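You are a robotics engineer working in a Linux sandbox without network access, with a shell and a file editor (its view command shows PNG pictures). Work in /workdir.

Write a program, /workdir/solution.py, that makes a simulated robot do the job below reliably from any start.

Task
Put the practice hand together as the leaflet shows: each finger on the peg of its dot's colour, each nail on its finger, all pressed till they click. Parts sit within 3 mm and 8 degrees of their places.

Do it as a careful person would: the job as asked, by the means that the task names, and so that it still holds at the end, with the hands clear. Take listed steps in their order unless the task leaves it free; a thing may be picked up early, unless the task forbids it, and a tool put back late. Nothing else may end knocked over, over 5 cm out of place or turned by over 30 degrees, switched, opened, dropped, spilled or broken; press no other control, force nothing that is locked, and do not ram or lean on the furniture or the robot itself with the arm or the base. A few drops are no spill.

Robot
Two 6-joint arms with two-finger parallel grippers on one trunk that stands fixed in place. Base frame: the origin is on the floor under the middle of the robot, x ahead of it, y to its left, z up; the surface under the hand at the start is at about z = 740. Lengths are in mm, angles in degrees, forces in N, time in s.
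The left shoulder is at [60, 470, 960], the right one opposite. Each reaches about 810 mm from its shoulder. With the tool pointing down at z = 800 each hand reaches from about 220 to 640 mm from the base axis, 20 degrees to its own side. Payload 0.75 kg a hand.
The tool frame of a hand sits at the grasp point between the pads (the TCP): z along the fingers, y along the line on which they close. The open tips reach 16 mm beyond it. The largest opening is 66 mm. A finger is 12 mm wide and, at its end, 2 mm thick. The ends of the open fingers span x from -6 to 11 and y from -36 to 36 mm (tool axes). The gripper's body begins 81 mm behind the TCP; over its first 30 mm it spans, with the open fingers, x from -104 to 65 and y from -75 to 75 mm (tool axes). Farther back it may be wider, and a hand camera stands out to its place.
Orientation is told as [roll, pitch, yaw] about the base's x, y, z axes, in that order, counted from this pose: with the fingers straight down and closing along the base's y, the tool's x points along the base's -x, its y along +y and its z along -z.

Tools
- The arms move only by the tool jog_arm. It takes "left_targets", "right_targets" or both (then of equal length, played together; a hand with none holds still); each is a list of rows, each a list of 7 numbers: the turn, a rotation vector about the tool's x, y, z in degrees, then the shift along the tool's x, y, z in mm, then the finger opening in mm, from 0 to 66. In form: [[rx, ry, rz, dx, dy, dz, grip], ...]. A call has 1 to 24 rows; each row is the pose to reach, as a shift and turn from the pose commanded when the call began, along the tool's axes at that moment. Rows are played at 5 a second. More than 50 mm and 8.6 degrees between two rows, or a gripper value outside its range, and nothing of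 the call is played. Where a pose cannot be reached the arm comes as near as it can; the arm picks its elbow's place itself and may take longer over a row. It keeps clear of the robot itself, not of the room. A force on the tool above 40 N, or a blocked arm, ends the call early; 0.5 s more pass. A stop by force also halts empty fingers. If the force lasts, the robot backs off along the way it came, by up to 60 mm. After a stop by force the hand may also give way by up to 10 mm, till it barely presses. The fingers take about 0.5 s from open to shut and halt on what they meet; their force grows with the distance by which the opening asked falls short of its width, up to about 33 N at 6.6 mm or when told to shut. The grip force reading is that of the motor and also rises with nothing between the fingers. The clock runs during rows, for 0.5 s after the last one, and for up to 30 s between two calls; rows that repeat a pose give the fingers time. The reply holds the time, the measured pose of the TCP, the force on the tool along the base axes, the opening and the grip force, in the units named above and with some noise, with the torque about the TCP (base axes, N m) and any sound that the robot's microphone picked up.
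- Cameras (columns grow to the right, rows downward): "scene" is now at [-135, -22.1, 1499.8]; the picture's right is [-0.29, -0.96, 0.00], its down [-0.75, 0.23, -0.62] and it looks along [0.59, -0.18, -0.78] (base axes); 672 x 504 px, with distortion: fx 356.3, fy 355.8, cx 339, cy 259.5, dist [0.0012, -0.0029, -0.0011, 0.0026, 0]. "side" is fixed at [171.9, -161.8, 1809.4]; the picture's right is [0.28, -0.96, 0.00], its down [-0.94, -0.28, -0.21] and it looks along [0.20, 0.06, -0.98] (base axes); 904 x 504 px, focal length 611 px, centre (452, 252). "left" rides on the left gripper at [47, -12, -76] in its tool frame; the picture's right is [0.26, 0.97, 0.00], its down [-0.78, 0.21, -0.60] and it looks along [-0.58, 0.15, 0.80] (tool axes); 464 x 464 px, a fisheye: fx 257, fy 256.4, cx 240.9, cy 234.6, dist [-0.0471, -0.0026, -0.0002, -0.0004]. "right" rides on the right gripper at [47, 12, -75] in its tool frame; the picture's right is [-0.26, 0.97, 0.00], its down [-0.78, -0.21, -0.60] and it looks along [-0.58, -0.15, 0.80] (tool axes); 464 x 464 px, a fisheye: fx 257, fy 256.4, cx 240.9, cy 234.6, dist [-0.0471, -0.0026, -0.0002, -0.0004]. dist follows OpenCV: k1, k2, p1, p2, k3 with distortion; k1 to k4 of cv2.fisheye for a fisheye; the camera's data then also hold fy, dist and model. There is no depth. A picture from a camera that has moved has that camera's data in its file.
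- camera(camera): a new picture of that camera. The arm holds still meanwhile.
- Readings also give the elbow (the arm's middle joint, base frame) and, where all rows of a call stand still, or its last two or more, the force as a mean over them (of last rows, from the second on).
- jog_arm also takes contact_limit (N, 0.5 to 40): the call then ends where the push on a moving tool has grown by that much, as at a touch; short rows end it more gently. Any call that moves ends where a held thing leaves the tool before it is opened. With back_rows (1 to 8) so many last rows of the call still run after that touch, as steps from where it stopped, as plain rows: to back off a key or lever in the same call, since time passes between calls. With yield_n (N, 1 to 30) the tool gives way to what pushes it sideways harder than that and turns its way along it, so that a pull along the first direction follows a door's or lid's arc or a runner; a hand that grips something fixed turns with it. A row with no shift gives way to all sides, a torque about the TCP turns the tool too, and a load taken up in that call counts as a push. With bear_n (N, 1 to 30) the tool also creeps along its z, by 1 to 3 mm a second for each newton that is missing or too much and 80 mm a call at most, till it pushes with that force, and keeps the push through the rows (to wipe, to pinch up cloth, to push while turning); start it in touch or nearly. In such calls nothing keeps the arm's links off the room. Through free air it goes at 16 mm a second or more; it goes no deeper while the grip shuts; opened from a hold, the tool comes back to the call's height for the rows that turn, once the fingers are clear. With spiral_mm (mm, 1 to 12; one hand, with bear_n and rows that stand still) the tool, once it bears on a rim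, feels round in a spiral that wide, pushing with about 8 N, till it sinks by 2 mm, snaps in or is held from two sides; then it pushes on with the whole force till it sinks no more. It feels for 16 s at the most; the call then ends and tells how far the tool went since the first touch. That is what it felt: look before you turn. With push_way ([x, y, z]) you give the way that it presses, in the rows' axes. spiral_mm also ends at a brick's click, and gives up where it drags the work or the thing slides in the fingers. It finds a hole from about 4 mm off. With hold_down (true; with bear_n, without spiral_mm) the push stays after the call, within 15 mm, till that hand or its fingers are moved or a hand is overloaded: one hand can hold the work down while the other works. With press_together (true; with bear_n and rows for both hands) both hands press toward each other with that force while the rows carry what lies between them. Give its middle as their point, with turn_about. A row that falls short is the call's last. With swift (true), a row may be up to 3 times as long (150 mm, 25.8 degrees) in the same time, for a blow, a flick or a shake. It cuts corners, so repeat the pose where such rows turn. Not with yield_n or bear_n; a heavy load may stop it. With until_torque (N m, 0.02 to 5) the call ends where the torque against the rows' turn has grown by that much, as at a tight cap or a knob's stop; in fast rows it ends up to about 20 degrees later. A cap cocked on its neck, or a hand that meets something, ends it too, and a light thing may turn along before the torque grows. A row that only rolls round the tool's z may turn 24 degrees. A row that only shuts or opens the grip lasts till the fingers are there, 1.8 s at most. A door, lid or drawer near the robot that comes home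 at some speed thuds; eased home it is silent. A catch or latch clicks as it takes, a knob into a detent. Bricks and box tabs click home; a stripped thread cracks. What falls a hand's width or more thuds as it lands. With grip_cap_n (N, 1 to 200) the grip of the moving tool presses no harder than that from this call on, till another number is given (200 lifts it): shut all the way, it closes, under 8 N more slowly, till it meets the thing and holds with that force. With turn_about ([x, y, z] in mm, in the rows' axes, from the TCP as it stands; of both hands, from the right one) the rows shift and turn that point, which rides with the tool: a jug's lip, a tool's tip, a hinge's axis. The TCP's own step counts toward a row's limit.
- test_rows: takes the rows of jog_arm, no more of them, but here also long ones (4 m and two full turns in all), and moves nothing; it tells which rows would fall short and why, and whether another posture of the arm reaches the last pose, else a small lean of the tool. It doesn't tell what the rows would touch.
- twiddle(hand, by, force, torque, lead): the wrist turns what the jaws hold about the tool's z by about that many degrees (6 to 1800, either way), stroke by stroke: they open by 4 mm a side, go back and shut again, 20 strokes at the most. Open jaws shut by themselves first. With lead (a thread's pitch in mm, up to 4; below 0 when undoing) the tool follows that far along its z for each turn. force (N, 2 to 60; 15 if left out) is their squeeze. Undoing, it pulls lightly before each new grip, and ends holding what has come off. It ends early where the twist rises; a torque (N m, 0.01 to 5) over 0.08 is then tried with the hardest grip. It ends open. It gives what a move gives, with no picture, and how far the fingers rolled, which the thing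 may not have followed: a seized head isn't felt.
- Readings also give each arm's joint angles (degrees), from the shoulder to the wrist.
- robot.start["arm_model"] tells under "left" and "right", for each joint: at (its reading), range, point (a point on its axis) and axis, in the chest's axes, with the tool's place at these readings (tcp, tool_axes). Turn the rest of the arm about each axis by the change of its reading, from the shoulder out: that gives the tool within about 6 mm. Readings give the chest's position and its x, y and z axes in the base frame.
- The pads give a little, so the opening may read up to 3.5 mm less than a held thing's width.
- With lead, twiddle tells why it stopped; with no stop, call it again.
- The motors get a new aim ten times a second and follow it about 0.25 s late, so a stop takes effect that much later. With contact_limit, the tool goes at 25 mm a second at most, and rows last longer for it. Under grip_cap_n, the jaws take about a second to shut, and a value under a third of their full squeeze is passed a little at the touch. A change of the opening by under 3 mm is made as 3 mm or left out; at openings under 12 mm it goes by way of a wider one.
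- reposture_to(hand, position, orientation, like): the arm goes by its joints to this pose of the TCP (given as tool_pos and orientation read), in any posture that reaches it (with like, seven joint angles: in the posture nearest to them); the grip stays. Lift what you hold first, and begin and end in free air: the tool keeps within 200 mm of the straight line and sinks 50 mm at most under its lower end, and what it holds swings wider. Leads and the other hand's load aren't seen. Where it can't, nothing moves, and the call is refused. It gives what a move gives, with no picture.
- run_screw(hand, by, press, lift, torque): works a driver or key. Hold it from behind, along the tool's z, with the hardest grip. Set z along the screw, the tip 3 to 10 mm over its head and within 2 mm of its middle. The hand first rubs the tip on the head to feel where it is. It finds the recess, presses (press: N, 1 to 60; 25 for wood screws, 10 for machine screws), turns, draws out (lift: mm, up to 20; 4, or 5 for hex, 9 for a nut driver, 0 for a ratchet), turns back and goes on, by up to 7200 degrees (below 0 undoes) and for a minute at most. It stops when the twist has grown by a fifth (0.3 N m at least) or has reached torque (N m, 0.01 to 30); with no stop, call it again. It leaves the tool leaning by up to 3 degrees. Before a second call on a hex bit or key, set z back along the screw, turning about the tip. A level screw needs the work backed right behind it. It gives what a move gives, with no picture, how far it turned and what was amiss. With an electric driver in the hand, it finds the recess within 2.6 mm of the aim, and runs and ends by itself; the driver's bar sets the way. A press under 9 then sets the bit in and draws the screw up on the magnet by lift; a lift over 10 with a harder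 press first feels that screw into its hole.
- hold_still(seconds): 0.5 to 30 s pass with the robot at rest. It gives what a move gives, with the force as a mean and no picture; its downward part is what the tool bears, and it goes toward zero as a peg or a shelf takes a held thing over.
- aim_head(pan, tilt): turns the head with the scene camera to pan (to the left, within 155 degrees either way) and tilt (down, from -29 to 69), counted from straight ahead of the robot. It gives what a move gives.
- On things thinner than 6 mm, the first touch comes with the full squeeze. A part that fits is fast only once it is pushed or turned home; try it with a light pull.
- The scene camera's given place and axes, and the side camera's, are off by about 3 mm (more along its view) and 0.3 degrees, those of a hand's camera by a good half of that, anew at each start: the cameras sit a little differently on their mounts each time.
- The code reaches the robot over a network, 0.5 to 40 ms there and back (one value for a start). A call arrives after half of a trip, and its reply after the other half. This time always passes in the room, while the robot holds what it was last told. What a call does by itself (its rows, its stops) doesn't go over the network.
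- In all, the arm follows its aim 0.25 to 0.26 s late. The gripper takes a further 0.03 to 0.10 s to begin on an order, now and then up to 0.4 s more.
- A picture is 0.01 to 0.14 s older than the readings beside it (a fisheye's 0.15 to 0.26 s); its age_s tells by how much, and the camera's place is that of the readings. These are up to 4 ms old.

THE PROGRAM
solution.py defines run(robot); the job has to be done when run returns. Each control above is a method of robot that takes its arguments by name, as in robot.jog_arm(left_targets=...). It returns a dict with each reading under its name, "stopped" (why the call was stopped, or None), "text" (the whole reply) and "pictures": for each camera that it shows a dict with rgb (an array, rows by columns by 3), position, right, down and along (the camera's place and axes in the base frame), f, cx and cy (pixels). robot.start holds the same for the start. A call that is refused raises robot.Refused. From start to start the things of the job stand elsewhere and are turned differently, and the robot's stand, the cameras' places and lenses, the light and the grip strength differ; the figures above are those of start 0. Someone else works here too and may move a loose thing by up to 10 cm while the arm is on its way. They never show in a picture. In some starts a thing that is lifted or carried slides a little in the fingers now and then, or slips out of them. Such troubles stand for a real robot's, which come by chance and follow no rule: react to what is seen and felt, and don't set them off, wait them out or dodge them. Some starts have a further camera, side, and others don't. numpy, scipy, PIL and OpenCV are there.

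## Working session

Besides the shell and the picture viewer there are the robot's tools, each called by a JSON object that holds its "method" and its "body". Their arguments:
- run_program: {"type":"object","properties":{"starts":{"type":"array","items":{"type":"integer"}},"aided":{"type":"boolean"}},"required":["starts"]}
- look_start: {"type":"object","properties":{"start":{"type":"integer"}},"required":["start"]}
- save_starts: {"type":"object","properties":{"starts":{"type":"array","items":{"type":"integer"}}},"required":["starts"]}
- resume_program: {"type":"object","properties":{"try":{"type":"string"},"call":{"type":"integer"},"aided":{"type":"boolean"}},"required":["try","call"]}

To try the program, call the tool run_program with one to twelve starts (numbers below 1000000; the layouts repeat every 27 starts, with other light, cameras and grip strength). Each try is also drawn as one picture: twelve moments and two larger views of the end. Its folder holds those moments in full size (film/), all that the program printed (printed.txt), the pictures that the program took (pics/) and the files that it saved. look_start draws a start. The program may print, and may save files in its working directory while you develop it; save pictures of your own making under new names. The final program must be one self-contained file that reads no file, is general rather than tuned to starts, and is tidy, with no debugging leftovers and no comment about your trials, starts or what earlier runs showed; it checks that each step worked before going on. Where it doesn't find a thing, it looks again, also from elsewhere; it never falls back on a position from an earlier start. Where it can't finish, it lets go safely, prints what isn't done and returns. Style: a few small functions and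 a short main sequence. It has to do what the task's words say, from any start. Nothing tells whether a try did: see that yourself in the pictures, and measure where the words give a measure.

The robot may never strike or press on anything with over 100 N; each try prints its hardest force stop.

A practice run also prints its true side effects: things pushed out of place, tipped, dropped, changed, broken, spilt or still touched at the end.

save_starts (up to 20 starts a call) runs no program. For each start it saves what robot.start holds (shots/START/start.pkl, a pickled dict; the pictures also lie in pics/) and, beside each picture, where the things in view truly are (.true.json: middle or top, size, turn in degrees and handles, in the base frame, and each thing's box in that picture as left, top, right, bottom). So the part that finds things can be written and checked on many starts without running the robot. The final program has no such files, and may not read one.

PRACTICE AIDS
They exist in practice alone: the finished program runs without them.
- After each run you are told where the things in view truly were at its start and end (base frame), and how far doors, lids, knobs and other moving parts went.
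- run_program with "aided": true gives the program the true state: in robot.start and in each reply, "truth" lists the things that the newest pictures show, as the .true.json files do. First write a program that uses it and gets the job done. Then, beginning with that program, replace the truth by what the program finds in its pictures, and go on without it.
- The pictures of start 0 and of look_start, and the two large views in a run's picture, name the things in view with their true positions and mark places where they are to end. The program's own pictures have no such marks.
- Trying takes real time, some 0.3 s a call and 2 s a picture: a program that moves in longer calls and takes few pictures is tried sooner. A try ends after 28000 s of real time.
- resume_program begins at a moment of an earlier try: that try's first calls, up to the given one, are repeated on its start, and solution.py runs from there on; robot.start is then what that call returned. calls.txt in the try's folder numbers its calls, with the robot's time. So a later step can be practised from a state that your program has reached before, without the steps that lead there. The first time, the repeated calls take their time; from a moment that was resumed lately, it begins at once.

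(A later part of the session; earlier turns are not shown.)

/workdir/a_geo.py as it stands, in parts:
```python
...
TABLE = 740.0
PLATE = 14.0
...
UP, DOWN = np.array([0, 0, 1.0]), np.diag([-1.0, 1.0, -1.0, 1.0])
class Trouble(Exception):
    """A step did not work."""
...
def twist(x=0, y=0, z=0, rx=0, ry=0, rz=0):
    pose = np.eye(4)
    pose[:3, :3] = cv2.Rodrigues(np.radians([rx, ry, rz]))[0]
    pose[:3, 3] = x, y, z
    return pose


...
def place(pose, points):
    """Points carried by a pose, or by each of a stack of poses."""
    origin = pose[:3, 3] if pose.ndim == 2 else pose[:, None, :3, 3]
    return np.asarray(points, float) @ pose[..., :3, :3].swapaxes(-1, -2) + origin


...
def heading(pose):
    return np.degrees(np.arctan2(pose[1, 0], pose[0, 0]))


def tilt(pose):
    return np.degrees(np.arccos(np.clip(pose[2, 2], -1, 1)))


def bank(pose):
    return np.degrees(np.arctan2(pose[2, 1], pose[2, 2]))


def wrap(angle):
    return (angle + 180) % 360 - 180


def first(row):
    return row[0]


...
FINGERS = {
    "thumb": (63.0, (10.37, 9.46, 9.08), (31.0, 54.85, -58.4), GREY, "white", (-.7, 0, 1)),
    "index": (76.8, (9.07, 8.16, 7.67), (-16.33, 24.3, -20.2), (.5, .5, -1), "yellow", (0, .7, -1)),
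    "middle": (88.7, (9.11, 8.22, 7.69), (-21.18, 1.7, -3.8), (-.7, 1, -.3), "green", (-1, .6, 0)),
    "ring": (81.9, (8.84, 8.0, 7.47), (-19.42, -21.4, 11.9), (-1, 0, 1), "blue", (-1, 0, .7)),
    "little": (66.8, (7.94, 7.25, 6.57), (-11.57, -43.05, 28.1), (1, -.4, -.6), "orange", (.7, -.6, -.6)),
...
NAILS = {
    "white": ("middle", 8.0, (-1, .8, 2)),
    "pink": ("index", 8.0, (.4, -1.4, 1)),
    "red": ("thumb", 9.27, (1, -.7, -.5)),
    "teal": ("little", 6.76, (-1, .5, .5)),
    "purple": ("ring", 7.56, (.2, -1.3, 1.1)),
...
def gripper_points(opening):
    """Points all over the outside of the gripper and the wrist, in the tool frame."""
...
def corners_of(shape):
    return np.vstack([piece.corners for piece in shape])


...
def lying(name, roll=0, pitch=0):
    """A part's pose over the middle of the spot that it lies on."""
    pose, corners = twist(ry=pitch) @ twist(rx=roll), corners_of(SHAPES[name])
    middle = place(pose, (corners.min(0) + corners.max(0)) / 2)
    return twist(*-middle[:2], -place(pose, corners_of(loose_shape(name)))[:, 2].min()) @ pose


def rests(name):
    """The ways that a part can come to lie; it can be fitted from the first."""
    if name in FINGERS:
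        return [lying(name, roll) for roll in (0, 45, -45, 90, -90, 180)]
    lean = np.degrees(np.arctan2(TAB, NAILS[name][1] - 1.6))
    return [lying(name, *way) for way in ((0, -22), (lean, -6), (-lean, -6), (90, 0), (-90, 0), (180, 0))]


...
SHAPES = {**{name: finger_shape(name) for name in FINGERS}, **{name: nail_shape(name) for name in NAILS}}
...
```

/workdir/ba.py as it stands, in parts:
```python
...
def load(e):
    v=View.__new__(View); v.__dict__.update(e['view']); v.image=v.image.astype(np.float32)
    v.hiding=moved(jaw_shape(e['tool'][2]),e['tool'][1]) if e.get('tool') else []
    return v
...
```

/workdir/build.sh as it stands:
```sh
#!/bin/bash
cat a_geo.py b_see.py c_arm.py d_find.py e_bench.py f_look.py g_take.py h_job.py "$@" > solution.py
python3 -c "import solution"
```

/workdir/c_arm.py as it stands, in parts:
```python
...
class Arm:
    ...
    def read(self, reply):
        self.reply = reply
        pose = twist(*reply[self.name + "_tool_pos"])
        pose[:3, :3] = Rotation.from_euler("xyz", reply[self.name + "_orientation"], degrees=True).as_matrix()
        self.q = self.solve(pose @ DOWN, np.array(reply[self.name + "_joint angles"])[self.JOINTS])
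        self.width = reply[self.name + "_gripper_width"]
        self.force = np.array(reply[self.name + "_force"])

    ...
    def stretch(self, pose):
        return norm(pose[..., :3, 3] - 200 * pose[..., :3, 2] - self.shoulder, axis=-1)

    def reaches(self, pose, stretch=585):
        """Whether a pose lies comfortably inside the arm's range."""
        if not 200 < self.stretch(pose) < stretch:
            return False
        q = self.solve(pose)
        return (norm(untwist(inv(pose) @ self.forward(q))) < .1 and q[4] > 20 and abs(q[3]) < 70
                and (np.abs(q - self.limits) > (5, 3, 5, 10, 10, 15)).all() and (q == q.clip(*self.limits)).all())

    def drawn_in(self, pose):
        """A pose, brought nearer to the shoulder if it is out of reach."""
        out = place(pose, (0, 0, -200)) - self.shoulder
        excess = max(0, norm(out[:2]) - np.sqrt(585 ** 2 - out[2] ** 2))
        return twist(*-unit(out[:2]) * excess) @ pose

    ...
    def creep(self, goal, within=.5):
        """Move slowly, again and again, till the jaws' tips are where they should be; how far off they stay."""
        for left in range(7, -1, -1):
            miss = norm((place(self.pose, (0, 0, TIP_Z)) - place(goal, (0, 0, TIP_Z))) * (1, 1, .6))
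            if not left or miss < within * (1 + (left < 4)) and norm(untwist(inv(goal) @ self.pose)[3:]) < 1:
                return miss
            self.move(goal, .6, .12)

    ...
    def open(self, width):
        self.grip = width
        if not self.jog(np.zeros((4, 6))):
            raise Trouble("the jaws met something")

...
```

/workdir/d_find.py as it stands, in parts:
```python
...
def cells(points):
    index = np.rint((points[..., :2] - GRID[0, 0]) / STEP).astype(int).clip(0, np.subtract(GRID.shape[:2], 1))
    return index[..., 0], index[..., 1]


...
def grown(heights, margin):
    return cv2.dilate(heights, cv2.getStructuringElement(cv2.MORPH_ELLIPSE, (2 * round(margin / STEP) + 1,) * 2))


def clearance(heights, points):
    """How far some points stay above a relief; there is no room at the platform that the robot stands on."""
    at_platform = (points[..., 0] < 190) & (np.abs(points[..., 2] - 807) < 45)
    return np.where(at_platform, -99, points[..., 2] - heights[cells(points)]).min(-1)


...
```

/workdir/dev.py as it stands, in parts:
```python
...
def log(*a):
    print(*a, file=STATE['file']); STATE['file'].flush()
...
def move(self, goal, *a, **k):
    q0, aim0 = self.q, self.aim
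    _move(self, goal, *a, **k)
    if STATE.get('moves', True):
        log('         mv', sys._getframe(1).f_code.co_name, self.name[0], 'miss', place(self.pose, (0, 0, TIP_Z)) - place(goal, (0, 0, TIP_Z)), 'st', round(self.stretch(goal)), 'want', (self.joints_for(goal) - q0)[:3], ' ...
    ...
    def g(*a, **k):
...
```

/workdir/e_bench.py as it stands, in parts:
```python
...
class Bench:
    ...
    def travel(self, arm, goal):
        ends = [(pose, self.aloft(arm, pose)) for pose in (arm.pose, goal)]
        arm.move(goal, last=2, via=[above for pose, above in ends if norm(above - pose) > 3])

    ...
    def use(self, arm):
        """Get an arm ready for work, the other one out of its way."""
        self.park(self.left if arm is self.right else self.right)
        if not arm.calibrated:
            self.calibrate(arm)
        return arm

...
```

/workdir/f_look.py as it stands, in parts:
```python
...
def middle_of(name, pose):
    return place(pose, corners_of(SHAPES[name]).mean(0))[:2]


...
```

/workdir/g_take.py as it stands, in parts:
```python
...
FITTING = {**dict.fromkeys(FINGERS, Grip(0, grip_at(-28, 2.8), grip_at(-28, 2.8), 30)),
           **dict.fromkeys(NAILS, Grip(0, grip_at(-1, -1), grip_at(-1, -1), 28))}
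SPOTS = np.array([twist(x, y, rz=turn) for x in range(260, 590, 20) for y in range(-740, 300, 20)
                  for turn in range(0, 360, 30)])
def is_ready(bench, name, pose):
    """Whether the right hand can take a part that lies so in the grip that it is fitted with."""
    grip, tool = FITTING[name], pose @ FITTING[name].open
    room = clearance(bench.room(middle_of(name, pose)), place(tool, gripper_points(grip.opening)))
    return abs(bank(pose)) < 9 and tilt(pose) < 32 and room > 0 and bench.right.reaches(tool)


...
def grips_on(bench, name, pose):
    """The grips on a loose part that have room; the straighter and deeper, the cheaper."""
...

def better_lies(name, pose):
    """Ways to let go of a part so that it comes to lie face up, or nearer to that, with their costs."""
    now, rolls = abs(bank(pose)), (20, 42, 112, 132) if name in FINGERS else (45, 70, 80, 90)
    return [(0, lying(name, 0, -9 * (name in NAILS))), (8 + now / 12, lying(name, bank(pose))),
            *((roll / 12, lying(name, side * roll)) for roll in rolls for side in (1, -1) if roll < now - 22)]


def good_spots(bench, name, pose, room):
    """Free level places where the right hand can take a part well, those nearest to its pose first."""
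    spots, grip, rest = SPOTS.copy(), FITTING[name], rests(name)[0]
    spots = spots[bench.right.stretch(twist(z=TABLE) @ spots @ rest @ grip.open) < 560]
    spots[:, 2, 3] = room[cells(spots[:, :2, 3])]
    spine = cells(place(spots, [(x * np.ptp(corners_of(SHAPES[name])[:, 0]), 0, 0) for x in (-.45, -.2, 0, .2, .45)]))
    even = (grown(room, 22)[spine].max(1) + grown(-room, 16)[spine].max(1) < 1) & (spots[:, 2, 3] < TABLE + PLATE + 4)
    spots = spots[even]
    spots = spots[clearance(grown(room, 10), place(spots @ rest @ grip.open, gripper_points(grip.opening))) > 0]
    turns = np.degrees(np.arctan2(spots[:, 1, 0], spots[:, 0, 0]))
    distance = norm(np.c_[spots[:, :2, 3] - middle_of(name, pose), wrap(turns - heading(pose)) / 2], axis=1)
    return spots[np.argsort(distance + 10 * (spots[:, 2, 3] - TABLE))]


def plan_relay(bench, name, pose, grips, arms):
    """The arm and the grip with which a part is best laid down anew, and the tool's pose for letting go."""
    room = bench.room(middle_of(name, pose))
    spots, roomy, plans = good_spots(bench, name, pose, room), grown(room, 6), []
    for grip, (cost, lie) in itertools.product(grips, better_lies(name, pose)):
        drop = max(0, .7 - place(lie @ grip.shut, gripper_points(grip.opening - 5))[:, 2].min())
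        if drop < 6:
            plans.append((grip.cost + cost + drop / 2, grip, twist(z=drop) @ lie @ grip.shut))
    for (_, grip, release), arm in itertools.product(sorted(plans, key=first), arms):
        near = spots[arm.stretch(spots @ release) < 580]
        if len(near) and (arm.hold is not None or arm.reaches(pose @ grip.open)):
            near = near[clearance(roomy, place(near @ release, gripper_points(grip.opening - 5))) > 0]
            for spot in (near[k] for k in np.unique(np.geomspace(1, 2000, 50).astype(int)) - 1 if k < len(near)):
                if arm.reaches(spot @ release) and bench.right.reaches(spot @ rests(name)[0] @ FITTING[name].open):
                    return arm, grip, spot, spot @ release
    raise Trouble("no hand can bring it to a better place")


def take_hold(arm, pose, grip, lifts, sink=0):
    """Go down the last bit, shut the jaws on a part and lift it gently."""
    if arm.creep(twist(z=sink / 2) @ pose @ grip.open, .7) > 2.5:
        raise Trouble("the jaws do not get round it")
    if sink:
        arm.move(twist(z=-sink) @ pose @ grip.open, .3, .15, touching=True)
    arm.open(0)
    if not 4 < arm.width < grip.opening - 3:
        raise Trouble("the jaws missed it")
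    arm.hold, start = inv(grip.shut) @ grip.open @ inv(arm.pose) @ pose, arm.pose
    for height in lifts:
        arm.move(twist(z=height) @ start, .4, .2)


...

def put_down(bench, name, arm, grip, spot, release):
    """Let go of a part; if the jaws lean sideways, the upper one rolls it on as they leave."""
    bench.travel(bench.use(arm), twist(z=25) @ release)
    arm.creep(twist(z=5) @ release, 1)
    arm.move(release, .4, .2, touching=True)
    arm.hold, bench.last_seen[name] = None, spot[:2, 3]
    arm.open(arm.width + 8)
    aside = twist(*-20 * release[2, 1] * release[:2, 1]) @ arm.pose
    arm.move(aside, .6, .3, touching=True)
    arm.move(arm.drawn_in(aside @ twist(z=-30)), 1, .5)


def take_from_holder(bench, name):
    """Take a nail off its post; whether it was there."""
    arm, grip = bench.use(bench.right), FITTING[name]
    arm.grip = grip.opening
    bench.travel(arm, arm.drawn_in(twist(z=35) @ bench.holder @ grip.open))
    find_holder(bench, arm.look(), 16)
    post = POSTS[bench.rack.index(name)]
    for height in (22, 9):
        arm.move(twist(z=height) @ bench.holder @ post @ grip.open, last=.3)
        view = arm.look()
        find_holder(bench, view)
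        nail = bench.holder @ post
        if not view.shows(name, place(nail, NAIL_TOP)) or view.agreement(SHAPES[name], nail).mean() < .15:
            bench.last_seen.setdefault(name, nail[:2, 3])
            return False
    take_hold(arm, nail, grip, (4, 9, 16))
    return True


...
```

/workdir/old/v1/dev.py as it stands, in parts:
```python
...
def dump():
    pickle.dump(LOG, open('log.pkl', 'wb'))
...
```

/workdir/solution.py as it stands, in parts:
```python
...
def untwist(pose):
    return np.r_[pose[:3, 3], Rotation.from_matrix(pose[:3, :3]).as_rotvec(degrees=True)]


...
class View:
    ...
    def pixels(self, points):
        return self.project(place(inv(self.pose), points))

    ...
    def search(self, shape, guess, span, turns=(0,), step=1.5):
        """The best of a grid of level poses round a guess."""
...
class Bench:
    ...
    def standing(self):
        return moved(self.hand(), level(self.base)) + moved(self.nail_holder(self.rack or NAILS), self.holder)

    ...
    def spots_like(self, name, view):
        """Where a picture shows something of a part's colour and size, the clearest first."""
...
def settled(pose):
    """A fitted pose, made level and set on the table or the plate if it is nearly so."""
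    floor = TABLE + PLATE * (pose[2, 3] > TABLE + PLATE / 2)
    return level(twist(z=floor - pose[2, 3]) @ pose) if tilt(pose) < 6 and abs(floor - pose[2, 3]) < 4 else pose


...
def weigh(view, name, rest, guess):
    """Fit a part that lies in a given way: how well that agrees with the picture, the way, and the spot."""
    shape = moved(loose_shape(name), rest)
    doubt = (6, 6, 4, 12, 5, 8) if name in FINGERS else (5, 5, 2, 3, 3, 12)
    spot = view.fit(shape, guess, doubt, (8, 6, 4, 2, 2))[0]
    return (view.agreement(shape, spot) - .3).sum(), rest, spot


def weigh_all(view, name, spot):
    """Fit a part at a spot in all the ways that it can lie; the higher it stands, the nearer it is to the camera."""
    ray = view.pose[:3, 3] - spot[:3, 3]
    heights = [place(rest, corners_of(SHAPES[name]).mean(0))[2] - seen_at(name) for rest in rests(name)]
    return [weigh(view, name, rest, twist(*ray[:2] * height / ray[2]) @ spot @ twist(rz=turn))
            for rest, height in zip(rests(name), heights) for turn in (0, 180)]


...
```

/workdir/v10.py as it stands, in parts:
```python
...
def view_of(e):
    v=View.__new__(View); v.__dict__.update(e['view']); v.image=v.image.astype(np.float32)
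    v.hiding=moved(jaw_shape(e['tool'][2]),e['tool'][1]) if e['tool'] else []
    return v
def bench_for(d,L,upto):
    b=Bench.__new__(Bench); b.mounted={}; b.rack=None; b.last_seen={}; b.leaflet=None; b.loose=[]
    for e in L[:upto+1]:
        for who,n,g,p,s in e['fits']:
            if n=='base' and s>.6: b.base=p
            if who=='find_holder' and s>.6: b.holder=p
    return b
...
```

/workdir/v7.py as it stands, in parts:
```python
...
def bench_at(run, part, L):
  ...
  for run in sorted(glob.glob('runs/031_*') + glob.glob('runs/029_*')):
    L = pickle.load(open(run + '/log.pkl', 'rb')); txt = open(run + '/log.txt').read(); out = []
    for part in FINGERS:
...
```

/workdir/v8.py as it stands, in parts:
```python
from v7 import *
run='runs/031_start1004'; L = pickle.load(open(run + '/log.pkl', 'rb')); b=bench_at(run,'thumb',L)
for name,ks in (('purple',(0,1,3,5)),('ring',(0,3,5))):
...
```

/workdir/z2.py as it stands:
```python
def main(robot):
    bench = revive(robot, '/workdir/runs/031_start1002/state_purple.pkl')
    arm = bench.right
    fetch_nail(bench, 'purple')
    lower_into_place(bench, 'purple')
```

```bash
cd /workdir && mkdir -p old/v6 && cp [a-h]_*.py old/v6/ && python3 - <<'EOF'
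s=open('g_take.py').read()
old=s[s.index("def better_lies"):s.index("def take_hold")]
new='''def better_lies(name, pose):
    """Ways to let go of a part so that it comes to lie face up, or nearer to that, with their costs.

    A finger that is far from that is stood on its tip, leaning so that it sinks on to its underside.
    """
    now, rolls = abs(bank(pose)), (20, 42) if name in FINGERS else (45, 70, 80, 90)
    return [(0, lying(name, 0, -9 * (name in NAILS))), (8 + now / 12, lying(name, bank(pose))),
            *((roll / 12, lying(name, side * roll)) for roll in rolls for side in (1, -1) if roll < now - 22),
            *((lean / 10, twist(-17) @ lying(name, 0, -lean)) for lean in (58, 66) if name in FINGERS and now > 60)]


def good_spots(bench, name, pose, room):
    """Free level places where the right hand can take a part well, those nearest to its pose first."""
    spots, grip, rest = SPOTS.copy(), FITTING[name], rests(name)[0]
    spots = spots[bench.right.stretch(twist(z=TABLE) @ spots @ rest @ grip.open) < (560 if tilt(pose) < 60 else 460)]
    spots[:, 2, 3] = room[cells(spots[:, :2, 3])]
    spine = cells(place(spots, [(x * np.ptp(corners_of(SHAPES[name])[:, 0]), 0, 0) for x in (-.45, -.2, 0, .2, .45)]))
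    even = (grown(room, 22)[spine].max(1) + grown(-room, 16)[spine].max(1) < 1) & (spots[:, 2, 3] < TABLE + PLATE + 4)
    spots = spots[even]
    spots = spots[clearance(grown(room, 10), place(spots @ rest @ grip.open, gripper_points(grip.opening))) > 0]
    turns = np.degrees(np.arctan2(spots[:, 1, 0], spots[:, 0, 0]))
    distance = norm(np.c_[spots[:, :2, 3] - middle_of(name, pose), wrap(turns - heading(pose)) / 2], axis=1)
    return spots[np.argsort(distance + 10 * (spots[:, 2, 3] - TABLE))]


def way_out(tool):
    """Two poses for leaving a part; if the jaws lean sideways, the upper one first rolls it on."""
    aside = twist(*-20 * tool[2, 1] * tool[:2, 1]) @ tool
    return aside, aside @ twist(z=-30)


def plan_relay(bench, name, pose, grips, arms):
    """The arm and the grip with which a part is best laid down anew, and the tool's pose for letting go."""
    room = bench.room(middle_of(name, pose))
    spots, roomy, plans = good_spots(bench, name, pose, room), grown(room, 8), []
    for grip, (cost, lie) in itertools.product(grips, better_lies(name, pose)):
        drop = max(0, .7 - place(lie @ grip.shut, gripper_points(grip.opening - 5))[:, 2].min())
        if drop < 6:
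            plans.append((grip.cost + cost + drop / 2, grip, twist(z=drop) @ lie @ grip.shut))
    for (_, grip, release), arm in itertools.product(sorted(plans, key=first), arms):
        near = spots[arm.stretch(spots @ release) < 580]
        if len(near) and (arm.hold is not None or arm.reaches(pose @ grip.open)):
            for tool in (release, *way_out(release)):
                near = near[clearance(roomy, place(near @ tool, gripper_points(grip.opening - 5))) > 0]
            for spot in (near[k] for k in np.unique(np.geomspace(1, 2000, 50).astype(int)) - 1 if k < len(near)):
                if arm.reaches(spot @ release) and bench.right.reaches(spot @ rests(name)[0] @ FITTING[name].open):
                    return arm, grip, spot, spot @ release
    raise Trouble("no hand can bring it to a better place")


'''
s=s.replace(old,new)
old=s[s.index("def put_down"):s.index("def take_from_holder")]
new='''def put_down(bench, name, arm, grip, spot, release):
    bench.travel(bench.use(arm), twist(z=25) @ release)
    arm.creep(twist(z=5) @ release, 1)
    arm.move(release, .4, .2, touching=True)
    arm.hold, bench.last_seen[name] = None, spot[:2, 3]
    arm.open(arm.width + 8)
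    aside, back = way_out(arm.pose)
    arm.move(aside, .6, .3, touching=True)
    arm.move(arm.drawn_in(back), 1, .5)


'''
s=s.replace(old,new)
open('g_take.py','w').write(s)
s=open('a_geo.py').read()
s=s.replace("""        return [lying(name, roll) for roll in (0, 45, -45, 90, -90, 180)]
""","""        return [lying(name, roll) for roll in (0, 45, -45, 90, -90)] + [lying(name, 180, -4)]
""")
open('a_geo.py','w').write(s)
EOF
cat > v15.py <<'EOF'
from v7 import *
import sys
rng=np.random.default_rng(int(sys.argv[1]))
for run,part in (('runs/031_start1004','thumb'),('runs/031_start1002','ring'),('runs/031_start1007','little'),('runs/031_start1001','middle'))[int(sys.argv[1])::2]:
    L = pickle.load(open(run + '/log.pkl', 'rb'))
    try: b=bench_at(run,part,L)
    except Exception as e: print(run,'no',repr(e)); continue
    n=0
    while n<30:
        name=part; k=rng.choice([3,4,5,5])
        x,y=rng.uniform(230,620),rng.uniform(-650,250)
        room=b.room(); fl=room[cells(np.array([x,y]))]
        pose=twist(x,y,fl,rz=rng.uniform(-180,180))@rests(name)[k]
        pts=place(pose,corners_of(SHAPES[name]))
        if fl>TABLE+16 or np.ptp(room[cells(pts)])>1: continue
        n+=1; out=['%s %.0f,%.0f yaw %.0f bank %.0f:'%(name,x,y,heading(pose),bank(pose))]; t0=time.time()
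        for step in range(5):
            if is_ready(b,name,pose): out.append('ready'); break
            try: arm,g,spot,rel=plan_relay(b,name,pose,grips_on(b,name,pose),(b.right,b.left))
            except Trouble: out.append('NONE'); break
            lie=rel@inv(g.shut); flip=lie[2,0]>.6
            out.append('%s%.0f>%s(lean %.0f)'%(arm.name[0],g.cost,'flip' if flip else '%.0f'%bank(lie),180-tilt(rel)))
            pose=spot@(rests(name)[0] if abs(bank(lie))<45 else rests(name)[k])
        print(' '.join(out),'%.0fs'%(time.time()-t0),flush=True)
EOF
./build.sh dev.py; (python3 v15.py 0 > /tmp/a0.txt 2>&1 &) ; python3 v15.py 1 > /tmp/a1.txt 2>&1; sleep 20; cat /tmp/a0.txt /tmp/a1.txt
```

```text
thumb 335,-613 yaw -174 bank 180: r0>180(lean 4) r0>180(lean 4) r0>180(lean 4) r0>180(lean 4) r0>180(lean 4) 3s
thumb 547,171 yaw 38 bank 180: l0>180(lean 4) r2>flip(lean 80) ready 1s
thumb 442,192 yaw 114 bank 180: l0>180(lean 4) r2>flip(lean 80) ready 1s
thumb 231,122 yaw -168 bank 180: l1>180(lean 11) r3>flip(lean 80) ready 1s
thumb 299,127 yaw 15 bank 180: l0>180(lean 4) r2>flip(lean 80) ready 1s
thumb 380,247 yaw 173 bank 90: l0>90(lean 0) r0>42(lean 48) ready 4s
thumb 484,-30 yaw -40 bank -90: r1>-42(lean 48) ready 1s
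thumb 283,-1 yaw 9 bank 180: r3>flip(lean 80) ready 1s
thumb 419,151 yaw 156 bank -90: l0>-90(lean 0) r0>-42(lean 48) ready 4s
thumb 370,-136 yaw -64 bank -90: r0>-42(lean 48) ready 1s
thumb 253,-347 yaw -126 bank 180: r1>180(lean 26) r3>flip(lean 80) ready 1s
thumb 541,-442 yaw -161 bank 180: r3>flip(lean 80) ready 1s
thumb 388,-471 yaw -147 bank -90: r0>-42(lean 48) ready 1s
thumb 346,-45 yaw -108 bank 180: r3>flip(lean 80) ready 1s
thumb 425,-267 yaw 43 bank 180: r2>flip(lean 80) ready 1s
thumb 516,-10 yaw 156 bank 90: r3>42(lean 50) ready 1s
thumb 275,6 yaw 154 bank -90: r0>-42(lean 48) ready 1s
thumb 236,127 yaw 173 bank 180: l1>180(lean 11) r3>flip(lean 80) ready 1s
thumb 603,-516 yaw 170 bank 180: r4>flip(lean 80) ready 1s
thumb 551,-218 yaw -96 bank -90: r0>-42(lean 48) ready 1s
thumb 543,181 yaw -84 bank 180: l0>180(lean 4) r2>flip(lean 80) ready 1s
thumb 403,188 yaw -165 bank -90: l0>-90(lean 0) r0>-42(lean 48) ready 5s
thumb 236,32 yaw 5 bank 180: r3>flip(lean 80) ready 1s
thumb 592,-591 yaw 123 bank 180: r2>flip(lean 80) ready 1s
thumb 318,-538 yaw -76 bank 90: r0>42(lean 48) ready 1s
thumb 474,213 yaw -47 bank 180: l0>180(lean 4) r2>flip(lean 80) ready 1s
thumb 462,113 yaw -128 bank 90: r2>flip(lean 56) ready 1s
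thumb 392,97 yaw -176 bank 180: r3>flip(lean 65) ready 1s
thumb 372,-579 yaw 55 bank 180: r2>flip(lean 80) ready 1s
thumb 504,199 yaw -134 bank 180: l0>180(lean 4) r2>flip(lean 80) ready 1s
little 567,-596 yaw -43 bank -90: r2>-42(lean 49) ready 1s
little 421,229 yaw 99 bank -90: l2>-42(lean 49) ready 1s
little 350,-407 yaw 131 bank -90: r1>flip(lean 65) ready 1s
little 429,-340 yaw 178 bank 180: r4>180(lean 4) r3>flip(lean 80) ready 1s
little 490,213 yaw 153 bank -90: l2>-42(lean 49) ready 1s
little 522,125 yaw -91 bank 180: l1>180(lean 26) r2>flip(lean 80) ready 1s
little 265,234 yaw 26 bank 180: l1>180(lean 19) r2>flip(lean 73) ready 2s
little 531,230 yaw 32 bank -90: l2>-42(lean 49) ready 1s
little 455,-108 yaw 166 bank 180: r2>flip(lean 73) ready 1s
little 258,-200 yaw 88 bank 90: r2>42(lean 49) ready 0s
little 381,-593 yaw 81 bank -90: r1>flip(lean 65) ready 1s
little 264,-294 yaw 134 bank 90: r2>42(lean 49) ready 1s
little 586,39 yaw 150 bank 90: l4>flip(lean 50) ready 1s
little 493,-364 yaw 76 bank 180: r0>180(lean 4) r6>flip(lean 81) ready 1s
little 428,61 yaw -147 bank 90: r1>flip(lean 65) ready 1s
little 485,172 yaw -157 bank -90: l2>-42(lean 49) ready 1s
little 572,-572 yaw 75 bank 180: r5>flip(lean 80) ready 1s
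little 542,-360 yaw 107 bank -90: r2>-42(lean 49) ready 1s
little 520,117 yaw -130 bank 180: l1>180(lean 19) r2>flip(lean 73) ready 2s
little 550,234 yaw 124 bank -90: l2>-42(lean 49) ready 1s
little 395,232 yaw 171 bank 180: l1>180(lean 19) r2>flip(lean 73) ready 1s
little 524,172 yaw -9 bank -90: l2>-42(lean 49) ready 1s
little 567,-19 yaw -74 bank 180: r5>flip(lean 81) ready 1s
little 453,-566 yaw -39 bank -90: r1>flip(lean 65) ready 1s
little 259,-221 yaw -26 bank 180: r2>flip(lean 80) ready 0s
little 459,-540 yaw 156 bank 180: r5>flip(lean 80) ready 1s
little 497,91 yaw 143 bank -90: l2>-42(lean 48) ready 1s
little 246,-10 yaw 25 bank 180: r3>flip(lean 80) ready 1s
little 513,-398 yaw -111 bank 180: r2>flip(lean 73) ready 1s
little 264,-23 yaw -62 bank 180: r2>flip(lean 80) ready 1s
ring 444,-625 yaw 91 bank -90: r3>-42(lean 48) ready 0s
ring 407,-529 yaw -35 bank 90: r0>42(lean 48) ready 1s
ring 309,-414 yaw 90 bank -90: r0>-42(lean 48) ready 1s
ring 419,233 yaw 166 bank 90: l0>42(lean 48) ready 1s
ring 513,-163 yaw -80 bank -90: r0>-42(lean 48) ready 1s
ring 608,-186 yaw -138 bank 180: r1>flip(lean 80) ready 1s
ring 473,49 yaw 41 bank 90: l1>42(lean 48) ready 1s
ring 245,-174 yaw -15 bank 180: r2>flip(lean 88) ready 1s
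ring 254,-73 yaw 127 bank 180: r1>180(lean 26) r3>flip(lean 88) ready 1s
ring 331,106 yaw 3 bank 90: l0>42(lean 48) ready 1s
ring 429,28 yaw -127 bank 180: r3>flip(lean 88) ready 1s
ring 496,58 yaw -111 bank 180: r2>flip(lean 88) ready 1s
ring 566,139 yaw -10 bank 90: l1>42(lean 48) ready 1s
ring 337,-644 yaw 52 bank 180: r2>flip(lean 88) ready 1s
ring 479,75 yaw 167 bank 180: r4>flip(lean 73) ready 1s
ring 418,155 yaw -28 bank 180: l0>180(lean 4) r2>flip(lean 88) ready 2s
ring 552,147 yaw 58 bank -90: l1>-42(lean 48) ready 1s
ring 326,42 yaw -104 bank 180: r3>flip(lean 88) ready 1s
ring 254,93 yaw -121 bank 180: r6>flip(lean 81) ready 0s
ring 385,-645 yaw -86 bank 180: r2>flip(lean 88) ready 1s
ring 394,-555 yaw 48 bank 90: r0>42(lean 48) ready 1s
ring 528,-22 yaw -134 bank 180: r3>flip(lean 88) ready 1s
ring 377,-271 yaw 59 bank -90: r0>-42(lean 48) ready 1s
ring 459,106 yaw 82 bank 180: l0>180(lean 4) r2>flip(lean 88) ready 6s
ring 309,-395 yaw -67 bank 90: r0>42(lean 48) ready 1s
ring 352,-131 yaw 170 bank 90: r0>42(lean 48) ready 1s
ring 539,33 yaw 35 bank 180: r2>180(lean 37) r2>flip(lean 88) ready 1s
ring 427,57 yaw -74 bank 90: l0>42(lean 48) ready 1s
ring 435,-516 yaw 167 bank 180: r6>flip(lean 81) ready 1s
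ring 320,107 yaw -40 bank 90: l0>42(lean 48) ready 1s
middle 350,-294 yaw 159 bank 180: r5>flip(lean 88) ready 1s
middle 237,-206 yaw 170 bank 180: r1>180(lean 11) r2>flip(lean 88) ready 1s
middle 341,23 yaw -21 bank 180: r3>flip(lean 88) ready 1s
middle 583,-635 yaw -71 bank 180: r3>flip(lean 80) ready 1s
middle 620,-414 yaw 126 bank 90: r0>42(lean 48) ready 1s
middle 544,-83 yaw -49 bank 90: r2>42(lean 48) ready 1s
middle 527,-626 yaw -19 bank 180: r4>flip(lean 80) ready 1s
middle 416,-535 yaw -100 bank -90: r0>-42(lean 48) ready 1s
middle 566,9 yaw 37 bank 180: r2>180(lean 37) r1>flip(lean 80) ready 1s
middle 601,-511 yaw 4 bank 90: r0>42(lean 48) ready 1s
middle 510,-401 yaw -132 bank 180: r2>flip(lean 88) ready 1s
middle 248,-493 yaw -111 bank 90: r2>42(lean 50) ready 0s
middle 406,212 yaw 163 bank 180: l0>180(lean 4) r2>flip(lean 88) ready 3s
middle 239,-544 yaw -50 bank -90: r1>flip(lean 77) ready 0s
middle 266,-110 yaw -86 bank 180: r3>flip(lean 88) ready 1s
middle 497,-509 yaw -41 bank 90: r0>42(lean 48) ready 1s
middle 238,-576 yaw -102 bank -90: r2>-42(lean 48) ready 0s
middle 238,94 yaw -158 bank -90: r3>-42(lean 48) ready 0s
middle 282,-302 yaw -58 bank 90: r0>42(lean 48) ready 1s
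middle 393,-576 yaw 154 bank -90: r0>-42(lean 48) ready 1s
middle 473,-545 yaw -139 bank 180: r2>flip(lean 88) ready 1s
middle 266,-81 yaw 42 bank 180: r2>flip(lean 88) ready 1s
middle 243,77 yaw 103 bank -90: r2>-42(lean 50) ready 0s
middle 239,-591 yaw 167 bank 180: r1>180(lean 11) r3>flip(lean 88) ready 1s
middle 599,-336 yaw 92 bank -90: r0>-42(lean 48) ready 1s
middle 256,-500 yaw -80 bank 180: r2>flip(lean 73) ready 1s
middle 455,220 yaw -15 bank 180: l0>180(lean 4) r2>flip(lean 88) ready 3s
middle 252,-303 yaw 22 bank 180: r2>flip(lean 88) ready 1s
middle 250,-460 yaw -130 bank 180: r1>180(lean 11) r3>flip(lean 88) ready 1s
middle 231,-321 yaw -159 bank 180: r1>180(lean 26) r3>flip(lean 88) ready 1s
```

```bash
cd /workdir && python3 - <<'EOF'
s=open('g_take.py').read()
s=s.replace('''    """Free level places where the right hand can take a part well, those nearest to its pose first."""
    spots, grip, rest = SPOTS.copy(), FITTING[name], rests(name)[0]
    spots = spots[bench.right.stretch(twist(z=TABLE) @ spots @ rest @ grip.open) < (560 if tilt(pose) < 60 else 460)]
''','''    """Free level places where the right hand can take a part well, the nearest first.

    A fallen part goes some way off and well inside the arm's range, where there is more choice of grips.
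    """
    spots, grip, rest = SPOTS.copy(), FITTING[name], rests(name)[0]
    stretch, away = (560, 0) if tilt(pose) < 60 else (480, bench.random.uniform(40, 120))
    spots = spots[bench.right.stretch(twist(z=TABLE) @ spots @ rest @ grip.open) < stretch]
''')
s=s.replace("np.argsort(distance + 10 * (spots[:, 2, 3] - TABLE))","np.argsort(np.abs(distance - away) + 10 * (spots[:, 2, 3] - TABLE))")
s=s.replace("        if drop < 6:\n","        if drop < 6 and tilt(lie @ grip.shut @ DOWN) < 84.5:\n")
open('g_take.py','w').write(s)
EOF
cat v14.py; grep -n -A12 -B12 "at \[307" runs/042_start1003/log.txt | grep -v " mv " | cut -c1-170
```

```text
from v10 import view_of, bench_for
import solution as S
from solution import *
import pickle,glob,re,sys,os
if not os.path.exists('/tmp/pairs.pkl'):
    P=[]
    for d in sorted(glob.glob('runs/038_*')+glob.glob('runs/039_*')+glob.glob('runs/040_*')):
        L=pickle.load(open(d+'/log.pkl','rb')); txt=open(d+'/log.txt').read(); name=re.search(r'RESULT (\w+)',txt).group(1)
        items=[(i,f[3]) for i,e in enumerate(L) for f in e['fits'] if f[0]=='examine']
        if d.endswith('040_start1006'): items.append((66,twist(342,-700.5,740)@rests('red')[4]))
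        for i,p in items:
            b=bench_for(d,L,i); b.last_seen={name:0}; v1,v2=view_of(L[i-1]),view_of(L[i]); sp=b.spots_like(name,v1)
            s=min(sp,key=lambda s:norm(s[:2,3]-middle_of(name,p)))
            P.append((d[5:],i,name,p,s,v1,v2))
    pickle.dump(P,open('/tmp/pairs.pkl','wb'))
P=pickle.load(open('/tmp/pairs.pkl','rb'))
def agr(v,shape,pose,sig):
    _,px,n,c=v.outline(shape,pose,1.5)
    if len(px)<24: return np.zeros(1)
    o,cl=v.edges(px,n,c,2); return np.exp(-(o/sig)**2)*cl
def shp(name,tab):
    t=[oblong(tab[0],1.6,0),oblong(tab[0],1.6,-tab[1])]; sh=moved(SHAPES[name],np.diag([1.013]*3+[1]))
    return sh+[Piece(t,GREY),Piece(t,-sh[0].colour,1.5,-UP)]
def w(v,name,rest,g,mode,tab):
    shape=moved(shp(name,tab),rest); doubt=(5,5,2,3,3,12); out=[]
    if mode in 'ac': out.append(v.fit(shape,g,doubt,(8,6,4,2,2))[0])
    if mode in 'bc': out.append(v.fit(shape,v.search(shape,g,7.5),doubt,(6,4,3,2,2))[0])
    if mode=='d':
        # start where the shape's middle lies on the line of sight
        mid=place(g,corners_of(shape[:1]).mean(0)); eye=v.pose[:3,3]; seen=g[:3,3]+4*UP
        at=eye+(seen-eye)*(eye[2]-mid[2])/(eye[2]-seen[2]); out.append(v.fit(shape,twist(*(at-mid)[:2])@g if w.first else g,doubt,(8,6,4,2,2))[0])
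    p=max(out,key=lambda p:agr(v,shape,p,.6).sum())
    return np.array([(agr(v,shape,p,s)-k).sum() for s,k in ((.45,.3),(.7,.4),(1,.5))]),rest,p
for arg in sys.argv[1:]:
    mode,tab=arg[0],eval(arg[1:]); R=[]
    for d,i,name,p,s,v1,v2 in P:
        w.first=True; A=[w(v1,name,r,s@twist(rz=t),mode,tab) for r in rests(name) for t in (0,180)]
        w.first=False; B=[w(v2,name,r,q,mode,tab) for _,r,q in A]
        T=np.array([a[0]+b[0] for a,b in zip(A,B)]); ok=np.array([norm(untwist(inv(p)@b[2]@b[1])[3:])<15 for b in B])
        R.append([(T[ok,k].max() if ok.any() else -99,(T[ok,k].max() if ok.any() else -99)-T[~ok,k].max(),max(a[0][k] for a in A)) for k in range(3)])
    R=np.array(R)
    for k in range(3): print(arg,k,len(R),'wrong',[(P[j][0][-6:],P[j][1]) for j in np.where(R[:,k,1]<0)[0]],'close',(R[:,k,1]<6).sum(),'margin %.1f'%np.median(R[:,k,1]),'low',np.sort(R[:,k,0])[:4].round(),'first',np.sort(R[:,k,2])[:4].round(),flush=True)
```

```bash
cd /workdir && cat > v16.py <<'EOF'
from v10 import view_of, bench_for
import solution as S
from solution import *
import pickle,glob,re,sys,os
if not os.path.exists('/tmp/fpairs.pkl'):
    P=[]
    for d in sorted(glob.glob('runs/04[1235]_*')):
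        L=pickle.load(open(d+'/log.pkl','rb')); txt=open(d+'/log.txt').read(); name=re.search(r'locate (\w+)',txt).group(1)
        for m in re.finditer(r'\[(\d+)\] examine .*\n   at \[.*?\] \[\(\[(.*?)\], (.*?), (.*?)\)\]',txt):
            i=int(m.group(1)); p=[f[3] for f in L[i]['fits'] if f[0]=='examine'][0]
            b=bench_for(d,L,i); b.holder=twist(300,-2000,770); b.last_seen={name:0}; v1,v2=view_of(L[i-1]),view_of(L[i]); sp=b.spots_like(name,v1)
            if not sp: continue
            s=min(sp,key=lambda s:norm(s[:2,3]-middle_of(name,p)))
            for v in (v1,v2): v.hiding+=b.standing()[1:]
            P.append((d[5:],i,name,p,s,v1,v2,eval(m.group(2)),float(m.group(4))))
    pickle.dump(P,open('/tmp/fpairs.pkl','wb'))
P=pickle.load(open('/tmp/fpairs.pkl','rb'))
for d,i,name,p,s,v1,v2,c,t in P:
    F=[]
    for before,rest,spot in weigh_all(v1,name,s):
        score,_,spot=weigh(v2,name,rest,spot)
        F.append(((before+score)*(1-abs(np.sin(np.radians(2*bank(spot@rest))))/4),settled(spot)@rest))
    F.sort(key=first,reverse=True); q=F[0][1]
    other=next(f for f in F if norm(untwist(inv(q)@f[1])[3:])>30)
    print(d,i,name,'true',t,'old %.0f'%tilt(p),'new %.0f bank %.0f z %.1f'%(tilt(q),bank(q),place(q,corners_of(SHAPES[name]))[:,2].min()),'score %.0f next %.0f (%.0f)'%(F[0][0],other[0],bank(other[1])),'WRONG' if abs(tilt(q)-t)>20 else '',flush=True)
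EOF
./build.sh; python3 v16.py
```

```text
041_start1001 22 thumb true 90.0 old 90 new 90 bank 90 z 739.8 score 83 next 4 (-34) 
041_start1001 31 thumb true 90.0 old 90 new 90 bank 90 z 740.0 score 60 next 30 (-94) 
041_start1001 35 thumb true 90.0 old 90 new 90 bank 90 z 740.0 score 70 next 28 (-94) 
041_start1001 39 thumb true 90.0 old 90 new 90 bank 90 z 740.0 score 69 next 30 (-94) 
041_start1001 49 thumb true 90.0 old 90 new 90 bank 90 z 740.1 score 78 next 25 (-90) 
041_start1001 53 thumb true 90.0 old 90 new 90 bank 90 z 740.0 score 61 next 21 (-90) 
041_start1001 57 thumb true 90.0 old 87 new 87 bank 87 z 738.2 score 57 next 14 (88) 
041_start1001 61 thumb true 90.0 old 90 new 90 bank 90 z 740.0 score 63 next 20 (86) 
041_start1005 21 ring true 90.0 old 90 new 90 bank 90 z 740.0 score 85 next 60 (-90) 
041_start1005 25 ring true 90.0 old 96 new 96 bank 96 z 740.1 score 93 next 37 (-171) 
041_start1005 30 ring true 90.0 old 90 new 90 bank 90 z 740.0 score 89 next 54 (-97) 
041_start1005 35 ring true 93.0 old 97 new 97 bank 97 z 743.7 score 100 next 62 (8) 
041_start1005 46 ring true 90.0 old 52 new 91 bank -91 z 733.1 score 64 next 59 (-53) 
041_start1005 54 ring true 90.0 old 45 new 90 bank -90 z 740.0 score 72 next 63 (12) 
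041_start1005 58 ring true 90.0 old 88 new 86 bank -86 z 734.5 score 83 next 64 (90) 
041_start1005 67 ring true 176.0 old 173 new 176 bank 180 z 740.0 score 139 next 90 (8) 
041_start1005 71 ring true 90.0 old 90 new 90 bank 90 z 740.0 score 120 next 56 (14) 
041_start1005 75 ring true 90.0 old 90 new 90 bank 90 z 740.0 score 118 next 56 (12) 
041_start1005 80 ring true 90.0 old 90 new 90 bank 90 z 740.0 score 111 next 63 (11) 
041_start1005 84 ring true 90.0 old 90 new 90 bank 90 z 740.0 score 95 next 55 (-95) 
041_start1005 88 ring true 90.0 old 90 new 90 bank 90 z 740.0 score 124 next 71 (14) 
041_start1005 92 ring true 90.0 old 90 new 90 bank 90 z 740.0 score 112 next 57 (-45) 
041_start1005 96 ring true 90.0 old 90 new 90 bank 90 z 740.0 score 121 next 65 (-167) 
041_start1005 100 ring true 90.0 old 90 new 90 bank 90 z 740.0 score 111 next 63 (-166) 
041_start1005 105 ring true 90.0 old 90 new 90 bank 90 z 740.0 score 119 next 60 (14) 
041_start1007 18 middle true 90.0 old 96 new 90 bank 90 z 740.0 score 93 next 77 (-90) 
041_start1007 35 middle true 176.0 old 180 new 176 bank 180 z 740.0 score 151 next 124 (-90) 
041_start1007 39 middle true 176.0 old 173 new 173 bank 173 z 739.3 score 153 next 122 (-8) 
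041_start1007 43 middle true 176.0 old 173 new 173 bank 173 z 740.0 score 157 next 122 (-8) 
041_start1007 48 middle true 90.0 old 94 new 94 bank 94 z 736.5 score 111 next 78 (-4) 
041_start1007 52 middle true 90.0 old 84 new 85 bank 84 z 738.6 score 112 next 61 (-118) 
041_start1007 56 middle true 90.0 old 90 new 90 bank 90 z 754.0 score 135 next 66 (-90) 
042_start1001 22 thumb true 90.0 old 90 new 90 bank -90 z 740.0 score 54 next 48 (93) 
042_start1001 26 thumb true 90.0 old 90 new 90 bank -90 z 740.0 score 78 next 35 (99) 
042_start1001 31 thumb true 90.0 old 90 new 90 bank -90 z 740.0 score 71 next 45 (90) 
042_start1001 46 thumb true 90.0 old 90 new 90 bank -90 z 740.0 score 48 next 43 (87) 
042_start1003 22 middle true 90.0 old 90 new 90 bank 90 z 740.0 score 115 next 58 (-85) 
042_start1003 38 middle true 176.0 old 169 new 169 bank -174 z 751.0 score 129 next 92 (7) 
042_start1003 42 middle true 176.0 old 173 new 174 bank 174 z 739.9 score 124 next 112 (90) 
042_start1003 46 middle true 176.0 old 180 new 176 bank 180 z 754.0 score 122 next 91 (83) 
042_start1003 50 middle true 176.0 old 180 new 176 bank 180 z 740.0 score 106 next 86 (9) 
042_start1003 54 middle true 176.0 old 173 new 176 bank 180 z 740.0 score 113 next 105 (5) 
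042_start1003 58 middle true 176.0 old 180 new 176 bank 180 z 740.0 score 131 next 106 (90) 
042_start1003 63 middle true 176.0 old 173 new 173 bank 174 z 740.7 score 137 next 120 (0) 
042_start1003 67 middle true 176.0 old 174 new 176 bank 180 z 754.0 score 112 next 93 (0) 
042_start1003 71 middle true 176.0 old 180 new 176 bank 180 z 740.0 score 128 next 104 (0) 
042_start1003 75 middle true 176.0 old 173 new 176 bank 180 z 740.0 score 117 next 102 (-90) 
042_start1003 85 middle true 176.0 old 180 new 176 bank 180 z 740.0 score 112 next 102 (0) 
042_start1003 93 middle true 176.0 old 90 new 176 bank 180 z 740.0 score 102 next 99 (-90) 
042_start1003 98 middle true 176.0 old 90 new 176 bank 180 z 740.0 score 101 next 101 (-90) 
042_start1003 102 middle true 176.0 old 90 new 90 bank -90 z 740.0 score 101 next 98 (180) WRONG
042_start1003 106 middle true 176.0 old 174 new 176 bank 180 z 740.0 score 99 next 90 (0) 
042_start1003 110 middle true 176.0 old 173 new 176 bank 180 z 740.0 score 123 next 113 (7) 
042_start1003 114 middle true 176.0 old 172 new 176 bank 180 z 740.0 score 130 next 109 (7) 
042_start1003 118 middle true 176.0 old 173 new 172 bank -174 z 739.0 score 114 next 98 (90) 
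042_start1007 15 middle true 90.0 old 90 new 90 bank -90 z 754.0 score 98 next 95 (-33) 
042_start1007 25 middle true 90.0 old 90 new 90 bank 90 z 740.0 score 142 next 68 (-167) 
042_start1007 35 middle true 176.0 old 180 new 176 bank 180 z 740.0 score 146 next 124 (90) 
042_start1007 39 middle true 176.0 old 173 new 173 bank 173 z 738.8 score 143 next 117 (-8) 
042_start1007 43 middle true 176.0 old 180 new 176 bank 180 z 754.0 score 126 next 120 (0) 
042_start1007 47 middle true 176.0 old 180 new 176 bank 180 z 754.0 score 140 next 123 (0) 
042_start1007 51 middle true 176.0 old 180 new 176 bank 180 z 754.0 score 131 next 117 (0) 
042_start1007 55 middle true 90.0 old 90 new 90 bank 90 z 754.0 score 117 next 55 (-1) 
042_start1007 60 middle true 90.0 old 90 new 90 bank 90 z 754.0 score 108 next 57 (-90) 
043_start1007 17 middle true 90.0 old 83 new 83 bank -83 z 740.0 score 100 next 95 (-52) 
043_start1007 27 middle true 90.0 old 83 new 83 bank -83 z 739.9 score 111 next 104 (96) 
043_start1007 37 middle true 176.0 old 173 new 173 bank -173 z 739.4 score 128 next 119 (7) 
043_start1007 47 middle true 176.0 old 180 new 176 bank 180 z 740.0 score 145 next 132 (0) 
043_start1007 57 middle true 176.0 old 173 new 172 bank -173 z 739.8 score 136 next 124 (6) 
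043_start1007 67 middle true 176.0 old 173 new 173 bank -173 z 739.7 score 145 next 121 (5) 
043_start1007 77 middle true 176.0 old 173 new 172 bank -173 z 739.6 score 152 next 127 (7) 
045_start1002 16 ring true 176.0 old 171 new 171 bank 174 z 752.7 score 138 next 100 (-8) 
045_start1002 31 ring true 90.0 old 90 new 90 bank 90 z 740.0 score 114 next 66 (12) 
045_start1002 35 ring true 176.0 old 173 new 176 bank 180 z 740.0 score 138 next 111 (0) 
045_start1003 11 middle true 176.0 old 180 new 176 bank 180 z 754.0 score 143 next 106 (-90) 
045_start1003 15 middle true 0.0 old 0 new 0 bank 0 z 754.0 score 161 next 103 (180) 
045_start1003 19 middle true 176.0 old 172 new 170 bank 173 z 736.7 score 112 next 97 (-12) 
045_start1003 23 middle true 0.0 old 0 new 0 bank 0 z 740.0 score 141 next 103 (174) 
045_start1003 39 middle true 176.0 old 173 new 176 bank 180 z 740.0 score 129 next 111 (-90) 
045_start1003 43 middle true 0.0 old 0 new 0 bank 0 z 740.0 score 153 next 113 (174) 
045_start1005 15 ring true 176.0 old 170 new 170 bank -174 z 738.3 score 129 next 94 (10) 
045_start1005 22 ring true 90.0 old 90 new 90 bank 90 z 740.0 score 110 next 63 (-169) 
045_start1005 26 ring true 176.0 old 172 new 171 bank 174 z 736.6 score 106 next 88 (-96) 
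045_start1005 30 ring true 0.0 old 0 new 0 bank 0 z 754.0 score 153 next 59 (-96) 
045_start1005 40 ring true 167.0 old 167 new 169 bank 171 z 741.7 score 74 next 68 (103) 
```

```bash
cd /workdir && cat > /tmp/c.py <<'EOF'
import sys; sys.path.insert(0,'/workdir')
from solution import *
import pickle
P=pickle.load(open('/tmp/fpairs.pkl','rb'))
want=[('042_start1003',102),('042_start1003',54),('043_start1007',37),('042_start1007',15),('043_start1007',27),('042_start1001',46)]
rows=[]
for d,i,name,p,s,v1,v2,c,t in P:
    if (d,i) in want:
        for v in (v1,v2):
            u=v.pixels(np.array([c],float))[0].round().astype(int)
            im=np.pad(v.image.clip(0,255).astype(np.uint8),((90,90),(90,90),(0,0)))[u[1]:u[1]+180,u[0]:u[0]+180][::-1,::-1,::-1]
            im=cv2.resize(im,None,fx=2,fy=2,interpolation=cv2.INTER_CUBIC); cv2.putText(im,f'{d} {i} {t}',(4,16),0,.5,(0,255,255)); rows.append(im)
cv2.imwrite('/workdir/view/a.png',np.vstack([np.hstack(rows[k:k+4]) for k in range(0,12,4)]))
EOF
python3 /tmp/c.py
```

```text
(no output)
```

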